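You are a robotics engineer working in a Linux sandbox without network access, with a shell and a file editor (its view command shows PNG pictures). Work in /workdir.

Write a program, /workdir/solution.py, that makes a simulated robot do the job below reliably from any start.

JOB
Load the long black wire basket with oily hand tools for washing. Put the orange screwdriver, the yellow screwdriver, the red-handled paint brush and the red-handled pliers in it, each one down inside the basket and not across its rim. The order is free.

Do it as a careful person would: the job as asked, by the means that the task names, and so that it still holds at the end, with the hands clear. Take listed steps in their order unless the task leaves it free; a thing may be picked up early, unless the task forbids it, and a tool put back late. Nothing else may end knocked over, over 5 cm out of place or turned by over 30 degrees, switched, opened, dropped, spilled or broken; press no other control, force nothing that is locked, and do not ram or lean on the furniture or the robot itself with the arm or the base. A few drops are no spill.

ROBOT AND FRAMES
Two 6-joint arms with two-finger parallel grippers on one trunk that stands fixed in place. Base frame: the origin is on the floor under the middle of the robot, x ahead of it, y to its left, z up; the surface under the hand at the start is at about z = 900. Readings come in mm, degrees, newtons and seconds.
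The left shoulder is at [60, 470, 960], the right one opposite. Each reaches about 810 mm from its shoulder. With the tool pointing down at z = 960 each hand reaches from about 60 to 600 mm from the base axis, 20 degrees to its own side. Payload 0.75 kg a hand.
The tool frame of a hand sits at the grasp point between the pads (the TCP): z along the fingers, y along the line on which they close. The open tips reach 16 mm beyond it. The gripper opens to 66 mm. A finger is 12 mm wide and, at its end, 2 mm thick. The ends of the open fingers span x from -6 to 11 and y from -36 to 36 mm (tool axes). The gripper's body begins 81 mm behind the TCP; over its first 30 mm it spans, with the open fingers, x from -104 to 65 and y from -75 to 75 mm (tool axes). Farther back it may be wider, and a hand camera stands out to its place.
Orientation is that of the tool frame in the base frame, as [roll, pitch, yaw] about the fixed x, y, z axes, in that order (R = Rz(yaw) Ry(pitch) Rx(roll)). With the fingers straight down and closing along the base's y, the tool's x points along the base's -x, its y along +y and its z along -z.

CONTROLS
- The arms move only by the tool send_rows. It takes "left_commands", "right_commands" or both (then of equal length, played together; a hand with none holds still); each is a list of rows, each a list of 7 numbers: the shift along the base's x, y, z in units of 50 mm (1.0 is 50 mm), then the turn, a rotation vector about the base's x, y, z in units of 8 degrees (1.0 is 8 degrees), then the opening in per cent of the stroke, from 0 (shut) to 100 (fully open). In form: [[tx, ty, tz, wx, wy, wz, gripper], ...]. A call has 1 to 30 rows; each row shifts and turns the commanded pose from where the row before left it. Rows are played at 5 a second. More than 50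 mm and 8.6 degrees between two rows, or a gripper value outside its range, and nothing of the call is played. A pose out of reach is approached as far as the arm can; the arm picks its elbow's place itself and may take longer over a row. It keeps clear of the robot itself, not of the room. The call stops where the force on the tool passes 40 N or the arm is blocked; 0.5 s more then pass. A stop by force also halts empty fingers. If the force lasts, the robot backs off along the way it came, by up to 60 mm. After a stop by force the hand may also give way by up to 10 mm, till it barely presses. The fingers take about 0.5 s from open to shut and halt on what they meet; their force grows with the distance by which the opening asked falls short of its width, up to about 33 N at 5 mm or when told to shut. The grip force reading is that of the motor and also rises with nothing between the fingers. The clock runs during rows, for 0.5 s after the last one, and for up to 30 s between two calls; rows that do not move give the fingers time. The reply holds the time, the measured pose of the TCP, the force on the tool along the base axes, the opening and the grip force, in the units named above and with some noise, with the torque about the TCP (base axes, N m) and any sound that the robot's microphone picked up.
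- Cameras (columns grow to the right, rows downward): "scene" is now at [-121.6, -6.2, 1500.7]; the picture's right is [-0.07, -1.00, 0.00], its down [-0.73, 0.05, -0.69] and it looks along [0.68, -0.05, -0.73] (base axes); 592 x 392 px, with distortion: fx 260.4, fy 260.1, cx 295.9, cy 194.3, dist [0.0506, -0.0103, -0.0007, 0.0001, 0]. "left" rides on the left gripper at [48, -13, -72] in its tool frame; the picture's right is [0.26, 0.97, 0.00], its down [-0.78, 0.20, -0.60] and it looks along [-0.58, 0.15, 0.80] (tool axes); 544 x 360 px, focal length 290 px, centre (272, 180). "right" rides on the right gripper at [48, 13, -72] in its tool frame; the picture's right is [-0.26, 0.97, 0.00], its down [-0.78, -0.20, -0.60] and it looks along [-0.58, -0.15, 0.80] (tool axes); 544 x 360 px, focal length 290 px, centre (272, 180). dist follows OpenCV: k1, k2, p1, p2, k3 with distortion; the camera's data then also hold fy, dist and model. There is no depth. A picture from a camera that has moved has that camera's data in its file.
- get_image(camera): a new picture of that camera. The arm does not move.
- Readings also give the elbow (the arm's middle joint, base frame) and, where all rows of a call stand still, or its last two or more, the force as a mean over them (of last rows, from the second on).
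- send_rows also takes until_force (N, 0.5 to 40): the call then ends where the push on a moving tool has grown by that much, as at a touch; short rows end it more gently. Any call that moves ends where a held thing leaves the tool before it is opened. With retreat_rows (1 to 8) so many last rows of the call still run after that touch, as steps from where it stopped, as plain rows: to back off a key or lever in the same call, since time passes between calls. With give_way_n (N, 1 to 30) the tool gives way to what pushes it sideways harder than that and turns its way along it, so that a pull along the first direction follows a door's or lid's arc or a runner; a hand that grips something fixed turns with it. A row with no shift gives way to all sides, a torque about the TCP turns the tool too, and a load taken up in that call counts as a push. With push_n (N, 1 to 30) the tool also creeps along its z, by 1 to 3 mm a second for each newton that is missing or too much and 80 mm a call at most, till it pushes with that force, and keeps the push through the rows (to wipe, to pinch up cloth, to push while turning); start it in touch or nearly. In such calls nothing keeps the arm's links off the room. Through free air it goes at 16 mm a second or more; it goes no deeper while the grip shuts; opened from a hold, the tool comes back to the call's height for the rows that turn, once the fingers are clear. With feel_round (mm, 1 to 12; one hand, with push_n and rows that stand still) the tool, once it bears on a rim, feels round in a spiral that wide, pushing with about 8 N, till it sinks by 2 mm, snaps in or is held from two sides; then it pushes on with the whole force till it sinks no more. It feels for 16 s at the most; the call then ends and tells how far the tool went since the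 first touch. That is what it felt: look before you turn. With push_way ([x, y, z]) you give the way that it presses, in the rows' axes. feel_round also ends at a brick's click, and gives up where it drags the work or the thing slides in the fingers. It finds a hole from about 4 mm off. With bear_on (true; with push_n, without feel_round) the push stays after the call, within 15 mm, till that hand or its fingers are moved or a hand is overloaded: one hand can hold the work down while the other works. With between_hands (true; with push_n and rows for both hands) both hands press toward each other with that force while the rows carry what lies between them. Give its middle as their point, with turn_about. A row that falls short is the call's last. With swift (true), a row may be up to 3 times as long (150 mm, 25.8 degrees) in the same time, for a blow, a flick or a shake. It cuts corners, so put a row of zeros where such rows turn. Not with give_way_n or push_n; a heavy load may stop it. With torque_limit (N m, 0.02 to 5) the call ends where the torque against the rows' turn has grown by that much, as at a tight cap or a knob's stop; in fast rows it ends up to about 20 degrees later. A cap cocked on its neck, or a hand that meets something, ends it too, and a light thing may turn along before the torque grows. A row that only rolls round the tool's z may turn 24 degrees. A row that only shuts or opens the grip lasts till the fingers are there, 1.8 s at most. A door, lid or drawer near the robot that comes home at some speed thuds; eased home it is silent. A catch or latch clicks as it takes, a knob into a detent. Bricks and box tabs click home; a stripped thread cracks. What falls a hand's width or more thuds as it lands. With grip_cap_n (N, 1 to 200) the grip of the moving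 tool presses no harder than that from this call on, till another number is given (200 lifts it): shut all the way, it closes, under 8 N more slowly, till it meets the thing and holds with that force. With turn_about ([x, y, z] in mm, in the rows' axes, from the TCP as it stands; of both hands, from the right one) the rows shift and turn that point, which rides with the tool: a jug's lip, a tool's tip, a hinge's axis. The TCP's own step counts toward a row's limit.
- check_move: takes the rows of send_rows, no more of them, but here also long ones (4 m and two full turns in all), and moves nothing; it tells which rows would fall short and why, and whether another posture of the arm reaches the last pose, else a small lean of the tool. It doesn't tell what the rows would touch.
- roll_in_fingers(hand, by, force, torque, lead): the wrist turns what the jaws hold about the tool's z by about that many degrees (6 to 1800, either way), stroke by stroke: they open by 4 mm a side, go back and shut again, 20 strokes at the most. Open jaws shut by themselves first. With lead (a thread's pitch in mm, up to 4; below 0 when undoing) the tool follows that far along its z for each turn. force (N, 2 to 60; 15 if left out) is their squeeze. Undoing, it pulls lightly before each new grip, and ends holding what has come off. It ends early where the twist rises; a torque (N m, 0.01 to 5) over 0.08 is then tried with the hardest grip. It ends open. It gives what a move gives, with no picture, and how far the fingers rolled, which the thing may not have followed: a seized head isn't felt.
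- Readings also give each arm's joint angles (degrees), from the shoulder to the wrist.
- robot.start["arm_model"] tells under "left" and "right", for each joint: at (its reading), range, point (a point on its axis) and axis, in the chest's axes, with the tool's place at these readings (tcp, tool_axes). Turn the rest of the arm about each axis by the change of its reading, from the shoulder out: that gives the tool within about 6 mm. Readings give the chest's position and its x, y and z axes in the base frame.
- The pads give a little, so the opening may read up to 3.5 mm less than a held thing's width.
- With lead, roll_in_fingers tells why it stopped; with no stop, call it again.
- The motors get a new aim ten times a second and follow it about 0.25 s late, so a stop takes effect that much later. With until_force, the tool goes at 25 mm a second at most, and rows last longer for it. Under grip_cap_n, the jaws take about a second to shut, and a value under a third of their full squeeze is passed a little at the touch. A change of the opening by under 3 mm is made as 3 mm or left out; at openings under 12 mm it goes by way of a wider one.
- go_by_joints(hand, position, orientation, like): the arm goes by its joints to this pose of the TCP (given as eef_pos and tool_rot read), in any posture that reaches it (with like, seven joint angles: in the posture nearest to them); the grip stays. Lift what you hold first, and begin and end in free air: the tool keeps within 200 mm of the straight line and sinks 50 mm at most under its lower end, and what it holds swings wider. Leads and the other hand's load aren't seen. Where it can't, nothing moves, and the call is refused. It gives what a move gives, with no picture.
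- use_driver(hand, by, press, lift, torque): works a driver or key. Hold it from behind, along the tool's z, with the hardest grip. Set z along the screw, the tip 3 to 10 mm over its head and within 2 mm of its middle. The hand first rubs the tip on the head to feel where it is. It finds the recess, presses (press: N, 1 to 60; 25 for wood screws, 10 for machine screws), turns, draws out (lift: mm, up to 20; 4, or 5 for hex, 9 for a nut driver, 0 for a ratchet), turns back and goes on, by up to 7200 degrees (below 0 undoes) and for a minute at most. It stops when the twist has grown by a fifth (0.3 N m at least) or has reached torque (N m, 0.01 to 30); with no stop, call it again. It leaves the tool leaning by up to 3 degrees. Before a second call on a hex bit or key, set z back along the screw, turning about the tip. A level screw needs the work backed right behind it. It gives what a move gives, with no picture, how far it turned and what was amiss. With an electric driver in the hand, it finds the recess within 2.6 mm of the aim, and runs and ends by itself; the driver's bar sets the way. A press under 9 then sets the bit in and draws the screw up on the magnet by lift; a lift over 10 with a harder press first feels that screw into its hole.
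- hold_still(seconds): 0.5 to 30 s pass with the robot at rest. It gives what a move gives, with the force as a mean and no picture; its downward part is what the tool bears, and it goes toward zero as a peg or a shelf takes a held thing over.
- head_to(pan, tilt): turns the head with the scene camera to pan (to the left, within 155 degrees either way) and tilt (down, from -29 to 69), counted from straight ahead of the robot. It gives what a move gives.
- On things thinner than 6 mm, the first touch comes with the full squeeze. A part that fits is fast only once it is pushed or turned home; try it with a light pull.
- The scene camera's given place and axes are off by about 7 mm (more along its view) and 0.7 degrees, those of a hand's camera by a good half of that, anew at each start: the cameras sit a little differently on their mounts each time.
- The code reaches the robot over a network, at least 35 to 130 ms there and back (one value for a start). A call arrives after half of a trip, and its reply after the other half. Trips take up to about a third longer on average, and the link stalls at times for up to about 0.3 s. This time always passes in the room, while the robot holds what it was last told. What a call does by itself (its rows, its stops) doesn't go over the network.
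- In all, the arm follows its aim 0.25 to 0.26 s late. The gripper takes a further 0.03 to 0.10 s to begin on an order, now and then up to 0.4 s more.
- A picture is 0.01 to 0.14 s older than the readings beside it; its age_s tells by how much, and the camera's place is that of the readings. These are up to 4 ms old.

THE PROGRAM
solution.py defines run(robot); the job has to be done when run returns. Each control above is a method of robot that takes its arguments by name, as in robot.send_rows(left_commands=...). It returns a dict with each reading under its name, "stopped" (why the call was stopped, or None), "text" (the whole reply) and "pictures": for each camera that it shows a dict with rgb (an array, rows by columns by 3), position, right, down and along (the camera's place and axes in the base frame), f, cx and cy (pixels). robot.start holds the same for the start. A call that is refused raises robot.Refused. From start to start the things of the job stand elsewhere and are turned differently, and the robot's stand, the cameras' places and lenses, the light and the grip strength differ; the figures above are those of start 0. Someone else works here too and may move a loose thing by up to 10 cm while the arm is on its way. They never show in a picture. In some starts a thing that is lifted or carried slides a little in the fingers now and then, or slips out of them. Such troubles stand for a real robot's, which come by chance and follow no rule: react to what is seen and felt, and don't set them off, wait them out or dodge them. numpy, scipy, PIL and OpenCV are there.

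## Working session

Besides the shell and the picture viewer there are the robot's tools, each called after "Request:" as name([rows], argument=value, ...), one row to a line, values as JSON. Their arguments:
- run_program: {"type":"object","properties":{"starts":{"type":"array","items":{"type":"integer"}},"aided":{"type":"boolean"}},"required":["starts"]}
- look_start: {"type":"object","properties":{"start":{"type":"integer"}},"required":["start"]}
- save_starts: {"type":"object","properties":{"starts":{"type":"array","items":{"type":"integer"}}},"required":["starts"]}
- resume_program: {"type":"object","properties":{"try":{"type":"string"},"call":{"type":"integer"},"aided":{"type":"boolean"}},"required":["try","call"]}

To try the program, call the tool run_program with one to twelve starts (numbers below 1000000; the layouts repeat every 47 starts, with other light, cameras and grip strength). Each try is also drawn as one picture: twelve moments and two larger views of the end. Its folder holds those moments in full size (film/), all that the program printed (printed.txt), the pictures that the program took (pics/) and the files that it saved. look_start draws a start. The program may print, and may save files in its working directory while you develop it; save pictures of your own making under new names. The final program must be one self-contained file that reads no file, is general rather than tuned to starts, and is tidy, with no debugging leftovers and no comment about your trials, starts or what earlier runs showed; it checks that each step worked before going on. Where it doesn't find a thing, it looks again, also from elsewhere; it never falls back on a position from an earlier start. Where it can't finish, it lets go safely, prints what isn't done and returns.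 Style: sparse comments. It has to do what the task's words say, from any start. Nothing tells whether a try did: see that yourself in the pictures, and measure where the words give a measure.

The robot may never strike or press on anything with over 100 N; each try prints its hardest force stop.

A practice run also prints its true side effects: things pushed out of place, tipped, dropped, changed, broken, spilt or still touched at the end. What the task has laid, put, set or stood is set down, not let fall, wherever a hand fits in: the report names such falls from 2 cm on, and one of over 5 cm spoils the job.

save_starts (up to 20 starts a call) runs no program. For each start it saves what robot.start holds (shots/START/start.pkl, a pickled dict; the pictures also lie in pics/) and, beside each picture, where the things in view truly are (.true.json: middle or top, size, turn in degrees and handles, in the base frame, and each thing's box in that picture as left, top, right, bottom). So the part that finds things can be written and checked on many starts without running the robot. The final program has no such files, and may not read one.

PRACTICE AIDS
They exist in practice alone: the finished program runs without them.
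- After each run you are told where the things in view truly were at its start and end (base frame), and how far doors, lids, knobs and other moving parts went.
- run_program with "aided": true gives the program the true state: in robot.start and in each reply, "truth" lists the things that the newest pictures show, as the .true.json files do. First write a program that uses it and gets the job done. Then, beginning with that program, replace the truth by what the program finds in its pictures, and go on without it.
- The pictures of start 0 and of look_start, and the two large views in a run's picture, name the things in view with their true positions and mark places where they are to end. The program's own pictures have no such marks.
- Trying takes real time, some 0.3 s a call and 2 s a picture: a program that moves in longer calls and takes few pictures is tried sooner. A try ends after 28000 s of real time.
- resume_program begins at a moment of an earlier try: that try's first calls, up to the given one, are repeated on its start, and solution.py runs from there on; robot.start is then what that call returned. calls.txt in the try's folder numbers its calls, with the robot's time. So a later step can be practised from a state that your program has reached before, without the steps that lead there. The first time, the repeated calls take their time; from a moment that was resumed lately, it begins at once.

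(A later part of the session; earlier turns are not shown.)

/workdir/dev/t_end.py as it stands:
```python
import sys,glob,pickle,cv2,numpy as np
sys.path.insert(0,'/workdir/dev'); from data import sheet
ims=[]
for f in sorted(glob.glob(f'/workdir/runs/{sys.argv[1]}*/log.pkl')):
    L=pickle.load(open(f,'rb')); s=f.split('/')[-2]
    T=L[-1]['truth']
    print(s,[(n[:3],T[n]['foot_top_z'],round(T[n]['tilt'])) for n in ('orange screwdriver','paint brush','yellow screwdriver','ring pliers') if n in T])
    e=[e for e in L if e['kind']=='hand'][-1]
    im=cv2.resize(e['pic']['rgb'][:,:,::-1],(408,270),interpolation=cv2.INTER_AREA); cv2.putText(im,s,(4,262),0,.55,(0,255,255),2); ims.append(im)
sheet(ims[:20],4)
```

Request:
run_program(starts=[221,222,223,235,236,237,238,239,240,241,242,243], aided=true)

```text
start 221: the program ran to its end; ended at 402 s after 279 calls; force stops 0; side effects: none; picture: runs/045_start221/film.png
truly, at the start (base frame, mm): orange screwdriver middle [286.0, -31.0, 920.0], turned 103.0 degrees; yellow screwdriver middle [322.0, -320.0, 913.0], turned -148.0 degrees; paint brush middle [379.0, 345.0, 908.0], turned 170.0 degrees; ring pliers middle [573.0, -444.0, 906.0], turned 81.0 degrees; hex key middle [404.0, -434.0, 902.0], turned -175.0 degrees; shift solenoid middle [472.0, -660.0, 1011.0], turned -158.0 degrees; shift solenoid middle [486.0, -692.0, 1011.0], turned -158.0 degrees; shift solenoid middle [496.0, -720.0, 1011.0], turned -158.0 degrees; shift solenoid middle [506.0, -751.0, 1011.0], turned -158.0 degrees; valve body middle [454.0, -775.0, 1010.0], turned -158.0 degrees; clutch drum middle [421.0, -759.0, 940.0], turned -90.0 degrees; pliers handle middle [593.0, -399.0, 906.0], turned to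 -0.0 degrees (shut 0.0, open 24.0); shift solenoid middle [518.0, -782.0, 1011.0], turned -158.0 degrees; funnel middle [580.0, 240.0, 962.0], turned -90.0 degrees
truly, at the end (base frame, mm): orange screwdriver middle [440.0, -8.0, 920.0], turned -82.0 degrees; mesh basket top [427.0, -12.0, 905.0], turned -90.0 degrees; yellow screwdriver middle [415.0, 14.0, 914.0], turned 94.0 degrees; paint brush middle [399.0, 33.0, 927.0], turned 88.0 degrees; ring pliers middle [465.0, -26.0, 926.0], turned -20.0 degrees; shift solenoid middle [472.0, -660.0, 1011.0], turned -158.0 degrees; shift solenoid middle [486.0, -692.0, 1011.0], turned -158.0 degrees; valve body middle [454.0, -775.0, 1010.0], turned -158.0 degrees; shift solenoid middle [496.0, -720.0, 1011.0], turned -158.0 degrees; clutch drum middle [421.0, -759.0, 940.0], turned -90.0 degrees; hex key middle [404.0, -434.0, 902.0], turned -175.0 degrees; shift solenoid middle [506.0, -751.0, 1011.0], turned -158.0 degrees; shift solenoid middle [518.0, -782.0, 1011.0], turned -158.0 degrees
truly, parts that move: pliers handle turns from 0 (shut) to 24 (open) degrees: -0 at the start, -0 to 8.9 on the way, 8.9 at the end; test key slides from 0 (shut) to 2 (open) mm: -0 at the start, -0 to -0 on the way, -0 at the end; tester on key slides from 0 (shut) to 2 (open) mm: -0 at the start, -0 to -0 on the way, -0 at the end; probe arm turns from -9 (shut) to 106 (open) degrees: 106 at the start, 106 to 106 on the way, 106 at the end; bath heat key slides from 0 (shut) to 2 (open) mm: -0 at the start, -0 to -0 on the way, -0 at the end; bath start key slides from 0 (shut) to 2 (open) mm: -0 at the start, -0 to -0 on the way, -0 at the end
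All four tools are in the basket.

start 222: the program ran to its end; ended at 523 s after 342 calls; force stops 0; side effects: none; picture: runs/045_start222/film.png
truly, at the start (base frame, mm): orange screwdriver middle [324.0, -28.0, 920.0], turned -98.0 degrees; mesh basket top [445.0, -130.0, 905.0], turned -90.0 degrees; yellow screwdriver middle [436.0, -409.0, 913.0], turned 175.0 degrees; paint brush middle [361.0, 182.0, 908.0], turned 4.0 degrees; ring pliers middle [667.0, -502.0, 906.0], turned -128.0 degrees; mesh basket middle [445.0, -130.0, 972.0], turned -90.0 degrees; hex key middle [404.0, -484.0, 902.0], turned -175.0 degrees; pump hub bush middle [600.0, 690.0, 945.0], slid to 0.0 (shut 0.0, open 15.0); pump hub middle [600.0, 690.0, 920.0], turned -90.0 degrees; funnel middle [580.0, 190.0, 962.0], turned -90.0 degrees
truly, at the end (base frame, mm): orange screwdriver middle [422.0, -118.0, 922.0], turned 98.0 degrees; paint brush middle [459.0, -134.0, 923.0], turned 94.0 degrees; ring pliers middle [421.0, -117.0, 943.0], turned -6.0 degrees; shift solenoid middle [472.0, -710.0, 1011.0], turned -158.0 degrees; hex key middle [404.0, -484.0, 902.0], turned -175.0 degrees; shift solenoid middle [486.0, -742.0, 1011.0], turned -158.0 degrees; shift solenoid middle [496.0, -770.0, 1011.0], turned -158.0 degrees; clutch drum middle [421.0, -809.0, 940.0], turned -90.0 degrees; valve body middle [454.0, -825.0, 1010.0], turned -158.0 degrees; shift solenoid middle [506.0, -801.0, 1011.0], turned -158.0 degrees; shift solenoid middle [518.0, -832.0, 1011.0], turned -158.0 degrees
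truly, parts that move: pump hub bush slides from 0 (shut) to 15 (open) mm: 0 at the start, 0 to 0 on the way, 0 at the end; pliers handle turns from 0 (shut) to 24 (open) degrees: -0 at the start, -0 to 6.5 on the way, 6.5 at the end; test key slides from 0 (shut) to 2 (open) mm: -0 at the start, -0 to -0 on the way, -0 at the end; tester on key slides from 0 (shut) to 2 (open) mm: -0 at the start, -0 to -0 on the way, -0 at the end; bath start key slides from 0 (shut) to 2 (open) mm: -0 at the start, -0 to -0 on the way, -0 at the end; bath heat key slides from 0 (shut) to 2 (open) mm: -0 at the start, -0 to -0 on the way, -0 at the end
yellow screwdriver: it is no longer under the hand
paint brush: stopped in row 9 (left hand): the held thing left the tool; the commanded pose is now the measured one
All four tools are in the basket.

start 223: the program ran to its end; ended at 456 s after 295 calls; force stops 0; side effects: none; picture: runs/045_start223/film.png
truly, at the start (base frame, mm): orange screwdriver middle [270.0, -26.0, 920.0], turned -75.0 degrees; yellow screwdriver middle [265.0, -352.0, 913.0], turned -96.0 degrees; paint brush middle [336.0, 275.0, 908.0], turned 152.0 degrees; ring pliers middle [548.0, -509.0, 906.0], turned -75.0 degrees; hex key middle [404.0, -434.0, 902.0], turned -175.0 degrees; shift solenoid middle [472.0, -660.0, 1011.0], turned -158.0 degrees; shift solenoid middle [486.0, -692.0, 1011.0], turned -158.0 degrees; shift solenoid middle [496.0, -720.0, 1011.0], turned -158.0 degrees; pliers handle middle [547.0, -559.0, 906.0], turned to -0.0 degrees (shut 0.0, open 24.0); shift solenoid middle [506.0, -751.0, 1011.0], turned -158.0 degrees; valve body middle [454.0, -775.0, 1010.0], turned -158.0 degrees; clutch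 drum middle [421.0, -759.0, 940.0], turned -90.0 degrees; shift solenoid middle [518.0, -782.0, 1011.0], turned -158.0 degrees; funnel middle [580.0, 240.0, 962.0], turned -90.0 degrees; mesh basket middle [434.0, -109.0, 972.0], turned -90.0 degrees
truly, at the end (base frame, mm): orange screwdriver middle [397.0, -107.0, 920.0], turned 94.0 degrees; yellow screwdriver middle [437.0, -90.0, 915.0], turned 94.0 degrees; paint brush middle [431.0, -85.0, 926.0], turned 92.0 degrees; ring pliers middle [448.0, -115.0, 933.0], turned -31.0 degrees; shift solenoid middle [472.0, -660.0, 1011.0], turned -158.0 degrees; shift solenoid middle [486.0, -692.0, 1011.0], turned -158.0 degrees; valve body middle [454.0, -775.0, 1010.0], turned -158.0 degrees; clutch drum middle [421.0, -759.0, 940.0], turned -90.0 degrees; shift solenoid middle [496.0, -720.0, 1011.0], turned -158.0 degrees; shift solenoid middle [506.0, -751.0, 1011.0], turned -158.0 degrees; shift solenoid middle [518.0, -782.0, 1011.0], turned -158.0 degrees; shift solenoid middle [536.0, -838.0, 1011.0], turned -158.0 degrees
truly, parts that move: pliers handle turns from 0 (shut) to 24 (open) degrees: -0 at the start, -0 to 9.6 on the way, 7.2 at the end; test key slides from 0 (shut) to 2 (open) mm: -0 at the start, -0 to -0 on the way, -0 at the end; tester on key slides from 0 (shut) to 2 (open) mm: -0 at the start, -0 to -0 on the way, -0 at the end; bath heat key slides from 0 (shut) to 2 (open) mm: -0 at the start, -0 to -0 on the way, -0 at the end; pump hub bush slides from 0 (shut) to 15 (open) mm: 0 at the start, 0 to 0 on the way, 0 at the end
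All four tools are in the basket.

start 235: the program ran to its end; ended at 427 s after 276 calls; force stops 0; side effects: none; picture: runs/045_start235/film.png
truly, at the start (base frame, mm): orange screwdriver middle [261.0, 33.0, 920.0], turned 96.0 degrees; yellow screwdriver middle [323.0, -393.0, 913.0], turned -100.0 degrees; paint brush middle [426.0, 271.0, 908.0], turned 91.0 degrees; ring pliers middle [599.0, -441.0, 906.0], turned 94.0 degrees; mesh basket middle [445.0, -80.0, 972.0], turned -90.0 degrees; hex key middle [404.0, -434.0, 902.0], turned -175.0 degrees; funnel middle [580.0, 240.0, 962.0], turned -90.0 degrees
truly, at the end (base frame, mm): orange screwdriver middle [433.0, -84.0, 918.0], turned 86.0 degrees; yellow screwdriver middle [460.0, -67.0, 915.0], turned 102.0 degrees; paint brush middle [451.0, -50.0, 928.0], turned 105.0 degrees; ring pliers middle [445.0, -76.0, 941.0], turned -21.0 degrees; shift solenoid middle [472.0, -660.0, 1011.0], turned -158.0 degrees; shift solenoid middle [486.0, -692.0, 1011.0], turned -158.0 degrees; valve body middle [454.0, -775.0, 1010.0], turned -158.0 degrees; clutch drum middle [421.0, -759.0, 940.0], turned -90.0 degrees; shift solenoid middle [496.0, -720.0, 1011.0], turned -158.0 degrees; shift solenoid middle [506.0, -751.0, 1011.0], turned -158.0 degrees; shift solenoid middle [518.0, -782.0, 1011.0], turned -158.0 degrees
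truly, parts that move: pliers handle turns from 0 (shut) to 24 (open) degrees: -0 at the start, -0 to 5.2 on the way, 5.2 at the end; tester on key slides from 0 (shut) to 2 (open) mm: -0 at the start, -0 to -0 on the way, -0 at the end; test key slides from 0 (shut) to 2 (open) mm: -0 at the start, -0 to -0 on the way, -0 at the end; bath heat key slides from 0 (shut) to 2 (open) mm: -0 at the start, -0 to -0 on the way, -0 at the end; pump hub bush slides from 0 (shut) to 15 (open) mm: 0 at the start, 0 to 0 on the way, 0 at the end
All four tools are in the basket.

start 236: the program ran to its end; ended at 452 s after 295 calls; force stops 0; side effects: none; picture: runs/045_start236/film.png
truly, at the start (base frame, mm): orange screwdriver middle [337.0, -116.0, 920.0], turned -95.0 degrees; mesh basket top [454.0, -58.0, 905.0], turned -94.0 degrees; yellow screwdriver middle [331.0, -480.0, 913.0], turned 92.0 degrees; paint brush middle [390.0, 245.0, 908.0], turned -154.0 degrees; ring pliers middle [566.0, -434.0, 906.0], turned -21.0 degrees; hex key middle [454.0, -484.0, 902.0], turned -175.0 degrees; shift solenoid middle [522.0, -710.0, 1011.0], turned -158.0 degrees; shift solenoid middle [536.0, -742.0, 1011.0], turned -158.0 degrees; pliers handle middle [606.0, -464.0, 906.0], turned to -0.0 degrees (shut 0.0, open 24.0); shift solenoid middle [546.0, -770.0, 1011.0], turned -158.0 degrees; clutch drum middle [471.0, -809.0, 940.0], turned -90.0 degrees; shift solenoid middle [556.0, -801.0, 1011.0], turned -158.0 degrees; valve body middle [504.0, -825.0, 1010.0], turned -158.0 degrees
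truly, at the end (base frame, mm): orange screwdriver middle [444.0, -53.0, 921.0], turned -105.0 degrees; mesh basket top [454.0, -58.0, 905.0], turned -94.0 degrees; yellow screwdriver middle [481.0, -10.0, 914.0], turned 73.0 degrees; paint brush middle [493.0, -61.0, 928.0], turned 87.0 degrees; ring pliers middle [456.0, -61.0, 931.0], turned -173.0 degrees; shift solenoid middle [522.0, -710.0, 1011.0], turned -158.0 degrees; hex key middle [454.0, -484.0, 902.0], turned -175.0 degrees; shift solenoid middle [536.0, -742.0, 1011.0], turned -158.0 degrees; clutch drum middle [471.0, -809.0, 940.0], turned -90.0 degrees; valve body middle [504.0, -825.0, 1010.0], turned -158.0 degrees; shift solenoid middle [546.0, -770.0, 1011.0], turned -158.0 degrees
truly, parts that move: pliers handle turns from 0 (shut) to 24 (open) degrees: -0 at the start, -0 to 9.6 on the way, 9.5 at the end; tester on key slides from 0 (shut) to 2 (open) mm: -0 at the start, -0 to -0 on the way, -0 at the end; test key slides from 0 (shut) to 2 (open) mm: -0 at the start, -0 to -0 on the way, -0 at the end; bath start key slides from 0 (shut) to 2 (open) mm: -0 at the start, -0 to -0 on the way, -0 at the end; pump hub bush slides from 0 (shut) to 15 (open) mm: 0 at the start, 0 to 0 on the way, 0 at the end; bath heat key slides from 0 (shut) to 2 (open) mm: -0 at the start, -0 to -0 on the way, -0 at the end
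yellow screwdriver: it is no longer under the hand
All four tools are in the basket.

start 237: the program ran to its end; ended at 464 s after 312 calls; force stops 0; side effects: none; picture: runs/045_start237/film.png
truly, at the start (base frame, mm): orange screwdriver middle [375.0, 94.0, 920.0], turned 97.0 degrees; mesh basket top [495.0, 70.0, 905.0], turned -90.0 degrees; yellow screwdriver middle [329.0, -279.0, 913.0], turned 98.0 degrees; paint brush middle [409.0, 354.0, 908.0], turned 4.0 degrees; ring pliers middle [615.0, -333.0, 906.0], turned 121.0 degrees; shift solenoid middle [522.0, -510.0, 1011.0], turned -158.0 degrees; shift solenoid middle [536.0, -542.0, 1011.0], turned -158.0 degrees; shift solenoid middle [546.0, -570.0, 1011.0], turned -158.0 degrees; valve body middle [504.0, -625.0, 1010.0], turned -158.0 degrees; clutch drum middle [471.0, -609.0, 940.0], turned -90.0 degrees; shift solenoid middle [556.0, -601.0, 1011.0], turned -158.0 degrees; shift solenoid middle [568.0, -632.0, 1011.0], turned -158.0 degrees; funnel middle [630.0, 390.0, 962.0], turned -90.0 degrees; pliers handle middle [601.0, -285.0, 906.0], turned to -0.0 degrees (shut 0.0, open 24.0)
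truly, at the end (base frame, mm): orange screwdriver middle [509.0, 33.0, 923.0], turned 88.0 degrees; mesh basket top [495.0, 70.0, 905.0], turned -90.0 degrees; yellow screwdriver middle [484.0, 113.0, 911.0], turned 84.0 degrees; paint brush middle [494.0, 119.0, 926.0], turned -92.0 degrees; ring pliers middle [532.0, 105.0, 926.0], turned -22.0 degrees; valve body middle [504.0, -625.0, 1010.0], turned -158.0 degrees; clutch drum middle [471.0, -609.0, 940.0], turned -90.0 degrees; shift solenoid middle [522.0, -510.0, 1011.0], turned -158.0 degrees; shift solenoid middle [536.0, -542.0, 1011.0], turned -158.0 degrees; shift solenoid middle [546.0, -570.0, 1011.0], turned -158.0 degrees; shift solenoid middle [556.0, -601.0, 1011.0], turned -158.0 degrees; shift solenoid middle [568.0, -632.0, 1011.0], turned -158.0 degrees; shift solenoid middle [586.0, -688.0, 1011.0], turned -158.0 degrees
truly, parts that move: pliers handle turns from 0 (shut) to 24 (open) degrees: -0 at the start, -0 to 8.5 on the way, 8.5 at the end; tester on key slides from 0 (shut) to 2 (open) mm: -0 at the start, -0 to -0 on the way, -0 at the end; test key slides from 0 (shut) to 2 (open) mm: -0 at the start, -0 to -0 on the way, -0 at the end
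All four tools are in the basket.

start 238: the program ran to its end; ended at 455 s after 296 calls; force stops 0; side effects: none; picture: runs/045_start238/film.png
truly, at the start (base frame, mm): orange screwdriver middle [298.0, -55.0, 920.0], turned 84.0 degrees; mesh basket top [429.0, -108.0, 905.0], turned 92.0 degrees; yellow screwdriver middle [258.0, -339.0, 913.0], turned -96.0 degrees; paint brush middle [374.0, 211.0, 908.0], turned -168.0 degrees; ring pliers middle [540.0, -503.0, 906.0], turned 105.0 degrees; mesh basket middle [429.0, -108.0, 972.0], turned 92.0 degrees; hex key middle [404.0, -434.0, 902.0], turned -175.0 degrees; funnel middle [580.0, 240.0, 962.0], turned -90.0 degrees; pliers handle middle [541.0, -453.0, 906.0], turned to -0.0 degrees (shut 0.0, open 24.0)
truly, at the end (base frame, mm): orange screwdriver middle [432.0, -127.0, 940.0], turned 109.0 degrees; yellow screwdriver middle [441.0, -120.0, 915.0], turned 92.0 degrees; paint brush middle [410.0, -76.0, 913.0], turned 89.0 degrees; ring pliers middle [452.0, -54.0, 917.0], turned -170.0 degrees; shift solenoid middle [472.0, -660.0, 1011.0], turned -158.0 degrees; shift solenoid middle [486.0, -692.0, 1011.0], turned -158.0 degrees; valve body middle [454.0, -775.0, 1010.0], turned -158.0 degrees; shift solenoid middle [496.0, -720.0, 1011.0], turned -158.0 degrees; clutch drum middle [421.0, -759.0, 940.0], turned -90.0 degrees; hex key middle [404.0, -434.0, 902.0], turned -175.0 degrees; shift solenoid middle [506.0, -751.0, 1011.0], turned -158.0 degrees; shift solenoid middle [518.0, -782.0, 1011.0], turned -158.0 degrees
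truly, parts that move: pliers handle turns from 0 (shut) to 24 (open) degrees: -0 at the start, -0 to 3 on the way, 1.1 at the end; tester on key slides from 0 (shut) to 2 (open) mm: -0 at the start, -0 to -0 on the way, -0 at the end; test key slides from 0 (shut) to 2 (open) mm: -0 at the start, -0 to -0 on the way, -0 at the end; bath heat key slides from 0 (shut) to 2 (open) mm: -0 at the start, -0 to -0 on the way, -0 at the end; bath start key slides from 0 (shut) to 2 (open) mm: -0 at the start, -0 to -0 on the way, -0 at the end; pump hub bush slides from 0 (shut) to 15 (open) mm: 0 at the start, 0 to 0 on the way, 0 at the end
paint brush: it is no longer under the hand
All four tools are in the basket.

start 239: the program ran to its end; ended at 411 s after 280 calls; force stops 1, the hardest at 46 N; side effects: none; picture: runs/045_start239/film.png
truly, at the start (base frame, mm): orange screwdriver middle [295.0, -10.0, 920.0], turned -106.0 degrees; yellow screwdriver middle [289.0, -371.0, 913.0], turned 62.0 degrees; paint brush middle [388.0, 382.0, 908.0], turned 80.0 degrees; ring pliers middle [632.0, -418.0, 906.0], turned 161.0 degrees; shift solenoid middle [472.0, -610.0, 1011.0], turned -158.0 degrees; hex key middle [404.0, -384.0, 902.0], turned -175.0 degrees; shift solenoid middle [486.0, -642.0, 1011.0], turned -158.0 degrees; shift solenoid middle [496.0, -670.0, 1011.0], turned -158.0 degrees; valve body middle [454.0, -725.0, 1010.0], turned -158.0 degrees; shift solenoid middle [506.0, -701.0, 1011.0], turned -158.0 degrees; clutch drum middle [421.0, -709.0, 940.0], turned -90.0 degrees; shift solenoid middle [518.0, -732.0, 1011.0], turned -158.0 degrees; pliers handle middle [591.0, -391.0, 906.0], turned to -0.0 degrees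 (shut 0.0, open 24.0); funnel middle [580.0, 290.0, 962.0], turned -90.0 degrees
truly, at the end (base frame, mm): orange screwdriver middle [431.0, -70.0, 930.0], turned -103.0 degrees; yellow screwdriver middle [417.0, -71.0, 916.0], turned 102.0 degrees; paint brush middle [446.0, -148.0, 936.0], turned 97.0 degrees; ring pliers middle [412.0, -127.0, 944.0], turned -18.0 degrees; shift solenoid middle [472.0, -610.0, 1011.0], turned -158.0 degrees; shift solenoid middle [486.0, -642.0, 1011.0], turned -158.0 degrees; valve body middle [454.0, -725.0, 1010.0], turned -158.0 degrees; clutch drum middle [421.0, -709.0, 940.0], turned -90.0 degrees; shift solenoid middle [496.0, -670.0, 1011.0], turned -158.0 degrees; shift solenoid middle [506.0, -701.0, 1011.0], turned -158.0 degrees; shift solenoid middle [518.0, -732.0, 1011.0], turned -158.0 degrees; shift solenoid middle [536.0, -788.0, 1011.0], turned -158.0 degrees
truly, parts that move: pliers handle turns from 0 (shut) to 24 (open) degrees: -0 at the start, -0 to 2.1 on the way, 2.1 at the end; tester on key slides from 0 (shut) to 2 (open) mm: -0 at the start, -0 to -0 on the way, -0 at the end; test key slides from 0 (shut) to 2 (open) mm: -0 at the start, -0 to -0 on the way, -0 at the end; pump hub bush slides from 0 (shut) to 15 (open) mm: 0 at the start, 0 to 0 on the way, 0 at the end
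All four tools are in the basket.

start 240: the program ran to its end; ended at 411 s after 290 calls; force stops 0; side effects: none; picture: runs/045_start240/film.png
truly, at the start (base frame, mm): orange screwdriver middle [349.0, -16.0, 920.0], turned 86.0 degrees; mesh basket top [444.0, -85.0, 905.0], turned -91.0 degrees; yellow screwdriver middle [295.0, -335.0, 913.0], turned -56.0 degrees; paint brush middle [290.0, 251.0, 908.0], turned 96.0 degrees; ring pliers middle [551.0, -470.0, 906.0], turned -2.0 degrees; hex key middle [404.0, -484.0, 902.0], turned -175.0 degrees; mesh basket middle [444.0, -85.0, 972.0], turned -91.0 degrees; pump hub bush middle [600.0, 690.0, 945.0], slid to 0.0 (shut 0.0, open 15.0); pump hub middle [600.0, 690.0, 920.0], turned -90.0 degrees; funnel middle [580.0, 190.0, 962.0], turned -90.0 degrees
truly, at the end (base frame, mm): orange screwdriver middle [475.0, -113.0, 921.0], turned 84.0 degrees; yellow screwdriver middle [460.0, -55.0, 916.0], turned 72.0 degrees; paint brush middle [454.0, -64.0, 928.0], turned 104.0 degrees; ring pliers middle [439.0, -46.0, 937.0], turned -18.0 degrees; shift solenoid middle [472.0, -710.0, 1011.0], turned -158.0 degrees; hex key middle [404.0, -484.0, 902.0], turned -175.0 degrees; shift solenoid middle [486.0, -742.0, 1011.0], turned -158.0 degrees; shift solenoid middle [496.0, -770.0, 1011.0], turned -158.0 degrees; valve body middle [454.0, -825.0, 1010.0], turned -158.0 degrees; clutch drum middle [421.0, -809.0, 940.0], turned -90.0 degrees; shift solenoid middle [506.0, -801.0, 1011.0], turned -158.0 degrees; shift solenoid middle [518.0, -832.0, 1011.0], turned -158.0 degrees
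truly, parts that move: pump hub bush slides from 0 (shut) to 15 (open) mm: 0 at the start, 0 to 0 on the way, 0 at the end; pliers handle turns from 0 (shut) to 24 (open) degrees: -0 at the start, -0 to 3.8 on the way, 3.8 at the end; test key slides from 0 (shut) to 2 (open) mm: -0 at the start, -0 to -0 on the way, -0 at the end; tester on key slides from 0 (shut) to 2 (open) mm: -0 at the start, -0 to -0 on the way, -0 at the end; probe arm turns from -9 (shut) to 106 (open) degrees: 106 at the start, 106 to 106 on the way, 106 at the end; sun gear bush slides from 0 (shut) to 15 (open) mm: 0 at the start, 0 to 0 on the way, 0 at the end
All four tools are in the basket.

start 241: the program ran to its end; ended at 392 s after 273 calls; force stops 0; side effects: none; picture: runs/045_start241/film.png
truly, at the start (base frame, mm): orange screwdriver middle [319.0, -34.0, 920.0], turned 99.0 degrees; yellow screwdriver middle [414.0, -249.0, 913.0], turned 93.0 degrees; paint brush middle [477.0, 294.0, 908.0], turned 97.0 degrees; ring pliers middle [605.0, -465.0, 906.0], turned -3.0 degrees; hex key middle [454.0, -434.0, 902.0], turned -175.0 degrees; shift solenoid middle [522.0, -660.0, 1011.0], turned -158.0 degrees; shift solenoid middle [536.0, -692.0, 1011.0], turned -158.0 degrees; clutch drum middle [471.0, -759.0, 940.0], turned -90.0 degrees; valve body middle [504.0, -775.0, 1010.0], turned -158.0 degrees; shift solenoid middle [556.0, -751.0, 1011.0], turned -158.0 degrees; pliers handle middle [652.0, -481.0, 906.0], turned to -0.0 degrees (shut 0.0, open 24.0); shift solenoid middle [568.0, -782.0, 1011.0], turned -158.0 degrees
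truly, at the end (base frame, mm): orange screwdriver middle [466.0, -83.0, 921.0], turned 90.0 degrees; yellow screwdriver middle [536.0, -77.0, 911.0], turned 86.0 degrees; paint brush middle [503.0, -65.0, 912.0], turned 90.0 degrees; ring pliers middle [512.0, -101.0, 930.0], turned 167.0 degrees; shift solenoid middle [522.0, -660.0, 1011.0], turned -158.0 degrees; shift solenoid middle [536.0, -692.0, 1011.0], turned -158.0 degrees; clutch drum middle [471.0, -759.0, 940.0], turned -90.0 degrees; valve body middle [504.0, -775.0, 1010.0], turned -158.0 degrees; shift solenoid middle [546.0, -720.0, 1011.0], turned -158.0 degrees; shift solenoid middle [556.0, -751.0, 1011.0], turned -158.0 degrees; shift solenoid middle [568.0, -782.0, 1011.0], turned -158.0 degrees
truly, parts that move: pliers handle turns from 0 (shut) to 24 (open) degrees: -0 at the start, -0 to 9.6 on the way, 3.4 at the end; tester on key slides from 0 (shut) to 2 (open) mm: -0 at the start, -0 to -0 on the way, -0 at the end; test key slides from 0 (shut) to 2 (open) mm: -0 at the start, -0 to -0 on the way, -0 at the end; pump hub bush slides from 0 (shut) to 15 (open) mm: 0 at the start, 0 to 0 on the way, 0 at the end
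All four tools are in the basket.

start 242: the program ran to its end; ended at 449 s after 310 calls; force stops 0; side effects: none; picture: runs/045_start242/film.png
truly, at the start (base frame, mm): orange screwdriver middle [268.0, -74.0, 920.0], turned 87.0 degrees; mesh basket top [428.0, -118.0, 905.0], turned 95.0 degrees; yellow screwdriver middle [296.0, -331.0, 913.0], turned -68.0 degrees; paint brush middle [352.0, 324.0, 908.0], turned -55.0 degrees; ring pliers middle [629.0, -523.0, 906.0], turned 91.0 degrees; mesh basket middle [428.0, -118.0, 972.0], turned 95.0 degrees; hex key middle [404.0, -434.0, 902.0], turned -175.0 degrees; funnel middle [580.0, 240.0, 962.0], turned -90.0 degrees
truly, at the end (base frame, mm): orange screwdriver middle [427.0, -196.0, 947.0], turned 108.0 degrees; mesh basket top [440.0, -146.0, 905.0], turned 95.0 degrees; yellow screwdriver middle [418.0, -140.0, 917.0], turned 107.0 degrees; paint brush middle [452.0, -76.0, 920.0], turned -93.0 degrees; ring pliers middle [465.0, -128.0, 931.0], turned -170.0 degrees; shift solenoid middle [472.0, -660.0, 1011.0], turned -158.0 degrees; shift solenoid middle [486.0, -692.0, 1011.0], turned -158.0 degrees; valve body middle [454.0, -775.0, 1010.0], turned -158.0 degrees; clutch drum middle [421.0, -759.0, 940.0], turned -90.0 degrees; shift solenoid middle [496.0, -720.0, 1011.0], turned -158.0 degrees; shift solenoid middle [506.0, -751.0, 1011.0], turned -158.0 degrees; shift solenoid middle [518.0, -782.0, 1011.0], turned -158.0 degrees
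truly, parts that move: pliers handle turns from 0 (shut) to 24 (open) degrees: -0 at the start, -0 to 2.4 on the way, 2.4 at the end; tester on key slides from 0 (shut) to 2 (open) mm: -0 at the start, -0 to -0 on the way, -0 at the end; test key slides from 0 (shut) to 2 (open) mm: -0 at the start, -0 to -0 on the way, -0 at the end; pump hub bush slides from 0 (shut) to 15 (open) mm: 0 at the start, 0 to 0 on the way, 0 at the end
All four tools are in the basket.

start 243: the program ran to its end; ended at 470 s after 323 calls; force stops 0; side effects: none; picture: runs/045_start243/film.png
truly, at the start (base frame, mm): orange screwdriver middle [332.0, 1.0, 920.0], turned 73.0 degrees; yellow screwdriver middle [379.0, -364.0, 913.0], turned 90.0 degrees; paint brush middle [441.0, 384.0, 908.0], turned -85.0 degrees; ring pliers middle [673.0, -400.0, 906.0], turned 132.0 degrees; shift solenoid middle [522.0, -610.0, 1011.0], turned -158.0 degrees; hex key middle [454.0, -384.0, 902.0], turned -175.0 degrees; shift solenoid middle [536.0, -642.0, 1011.0], turned -158.0 degrees; shift solenoid middle [546.0, -670.0, 1011.0], turned -158.0 degrees; clutch drum middle [471.0, -709.0, 940.0], turned -90.0 degrees; valve body middle [504.0, -725.0, 1010.0], turned -158.0 degrees; shift solenoid middle [556.0, -701.0, 1011.0], turned -158.0 degrees; shift solenoid middle [568.0, -732.0, 1011.0], turned -158.0 degrees; funnel middle [630.0, 290.0, 962.0], turned -90.0 degrees; pliers handle middle [651.0, -356.0, 906.0], turned to -0.0 degrees (shut 0.0, open 24.0)
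truly, at the end (base frame, mm): orange screwdriver middle [500.0, -77.0, 921.0], turned 80.0 degrees; yellow screwdriver middle [436.0, -126.0, 913.0], turned -94.0 degrees; paint brush middle [495.0, -41.0, 929.0], turned 100.0 degrees; ring pliers middle [468.0, -71.0, 931.0], turned -10.0 degrees; shift solenoid middle [522.0, -610.0, 1011.0], turned -158.0 degrees; clutch drum middle [471.0, -709.0, 940.0], turned -90.0 degrees; valve body middle [504.0, -725.0, 1010.0], turned -158.0 degrees; shift solenoid middle [536.0, -642.0, 1011.0], turned -158.0 degrees; shift solenoid middle [546.0, -670.0, 1011.0], turned -158.0 degrees; shift solenoid middle [556.0, -701.0, 1011.0], turned -158.0 degrees; shift solenoid middle [568.0, -732.0, 1011.0], turned -158.0 degrees
truly, parts that move: pliers handle turns from 0 (shut) to 24 (open) degrees: -0 at the start, -0 to 5.4 on the way, 5.4 at the end; tester on key slides from 0 (shut) to 2 (open) mm: -0 at the start, -0 to -0 on the way, -0 at the end; test key slides from 0 (shut) to 2 (open) mm: -0 at the start, -0 to -0 on the way, -0 at the end; pump hub bush slides from 0 (shut) to 15 (open) mm: 0 at the start, 0 to 0 on the way, 0 at the end
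yellow screwdriver: stopped in row 7 (right hand): the held thing left the tool; the commanded pose is now the measured one
All four tools are in the basket.
```

```bash
cd /workdir && ls && ls runs | tail -20 && cat mk.sh && wc -l src/*.py
```

```text
dev
mk.sh
pics
runs
sheet.py
shots
solution.py
src
start0
tab.py
043_start215
043_start216
043_start217
043_start218
044_start210
044_start215
044_start219
044_start220
045_start221
045_start222
045_start223
045_start235
045_start236
045_start237
045_start238
045_start239
045_start240
045_start241
045_start242
045_start243
#!/bin/bash
cd /workdir; cat "$@" > solution.py
   69 src/10_base.py
  217 src/20_arm.py
  118 src/30_view.py
  283 src/40_tools.py
  216 src/50_basket.py
  209 src/60_plan.py
  417 src/70_job.py
 1529 total
```

```bash
cd /workdir && python3 dev/t_end.py 045
```

```text
045_start221 [('ora', [904.0, 935.0], 90), ('pai', [891.0, 964.0], 60), ('yel', [904.0, 924.0], 90), ('rin', [900.0, 952.0], 86)]
045_start222 [('ora', [903.0, 941.0], 1), ('pai', [893.0, 953.0], 38), ('yel', [895.0, 927.0], 178), ('rin', [899.0, 986.0], 19)]
045_start223 [('ora', [904.0, 935.0], 90), ('pai', [898.0, 955.0], 17), ('yel', [902.0, 927.0], 1), ('rin', [890.0, 977.0], 37)]
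045_start235 [('ora', [896.0, 939.0], 90), ('pai', [912.0, 945.0], 4), ('yel', [902.0, 927.0], 1), ('rin', [930.0, 951.0], 5)]
045_start236 [('ora', [901.0, 941.0], 1), ('pai', [891.0, 964.0], 92), ('yel', [904.0, 924.0], 90), ('rin', [905.0, 958.0], 169)]
045_start237 [('ora', [902.0, 944.0], 2), ('pai', [904.0, 948.0], 7), ('yel', [895.0, 928.0], 90), ('rin', [900.0, 952.0], 87)]
045_start238 [('ora', [915.0, 964.0], 3), ('pai', [902.0, 925.0], 4), ('yel', [902.0, 927.0], 1), ('rin', [899.0, 935.0], 152)]
045_start239 [('ora', [900.0, 960.0], 10), ('pai', [910.0, 961.0], 10), ('yel', [903.0, 930.0], 1), ('rin', [896.0, 992.0], 24)]
045_start240 [('ora', [901.0, 941.0], 1), ('pai', [899.0, 956.0], 11), ('yel', [903.0, 929.0], 1), ('rin', [913.0, 962.0], 10)]
045_start241 [('ora', [902.0, 940.0], 1), ('pai', [904.0, 921.0], 0), ('yel', [895.0, 928.0], 90), ('rin', [904.0, 957.0], 13)]
045_start242 [('ora', [916.0, 978.0], 6), ('pai', [895.0, 945.0], 28), ('yel', [902.0, 933.0], 2), ('rin', [899.0, 963.0], 151)]
045_start243 [('ora', [901.0, 941.0], 1), ('pai', [899.0, 960.0], 11), ('yel', [900.0, 926.0], 90), ('rin', [891.0, 971.0], 41)]
```

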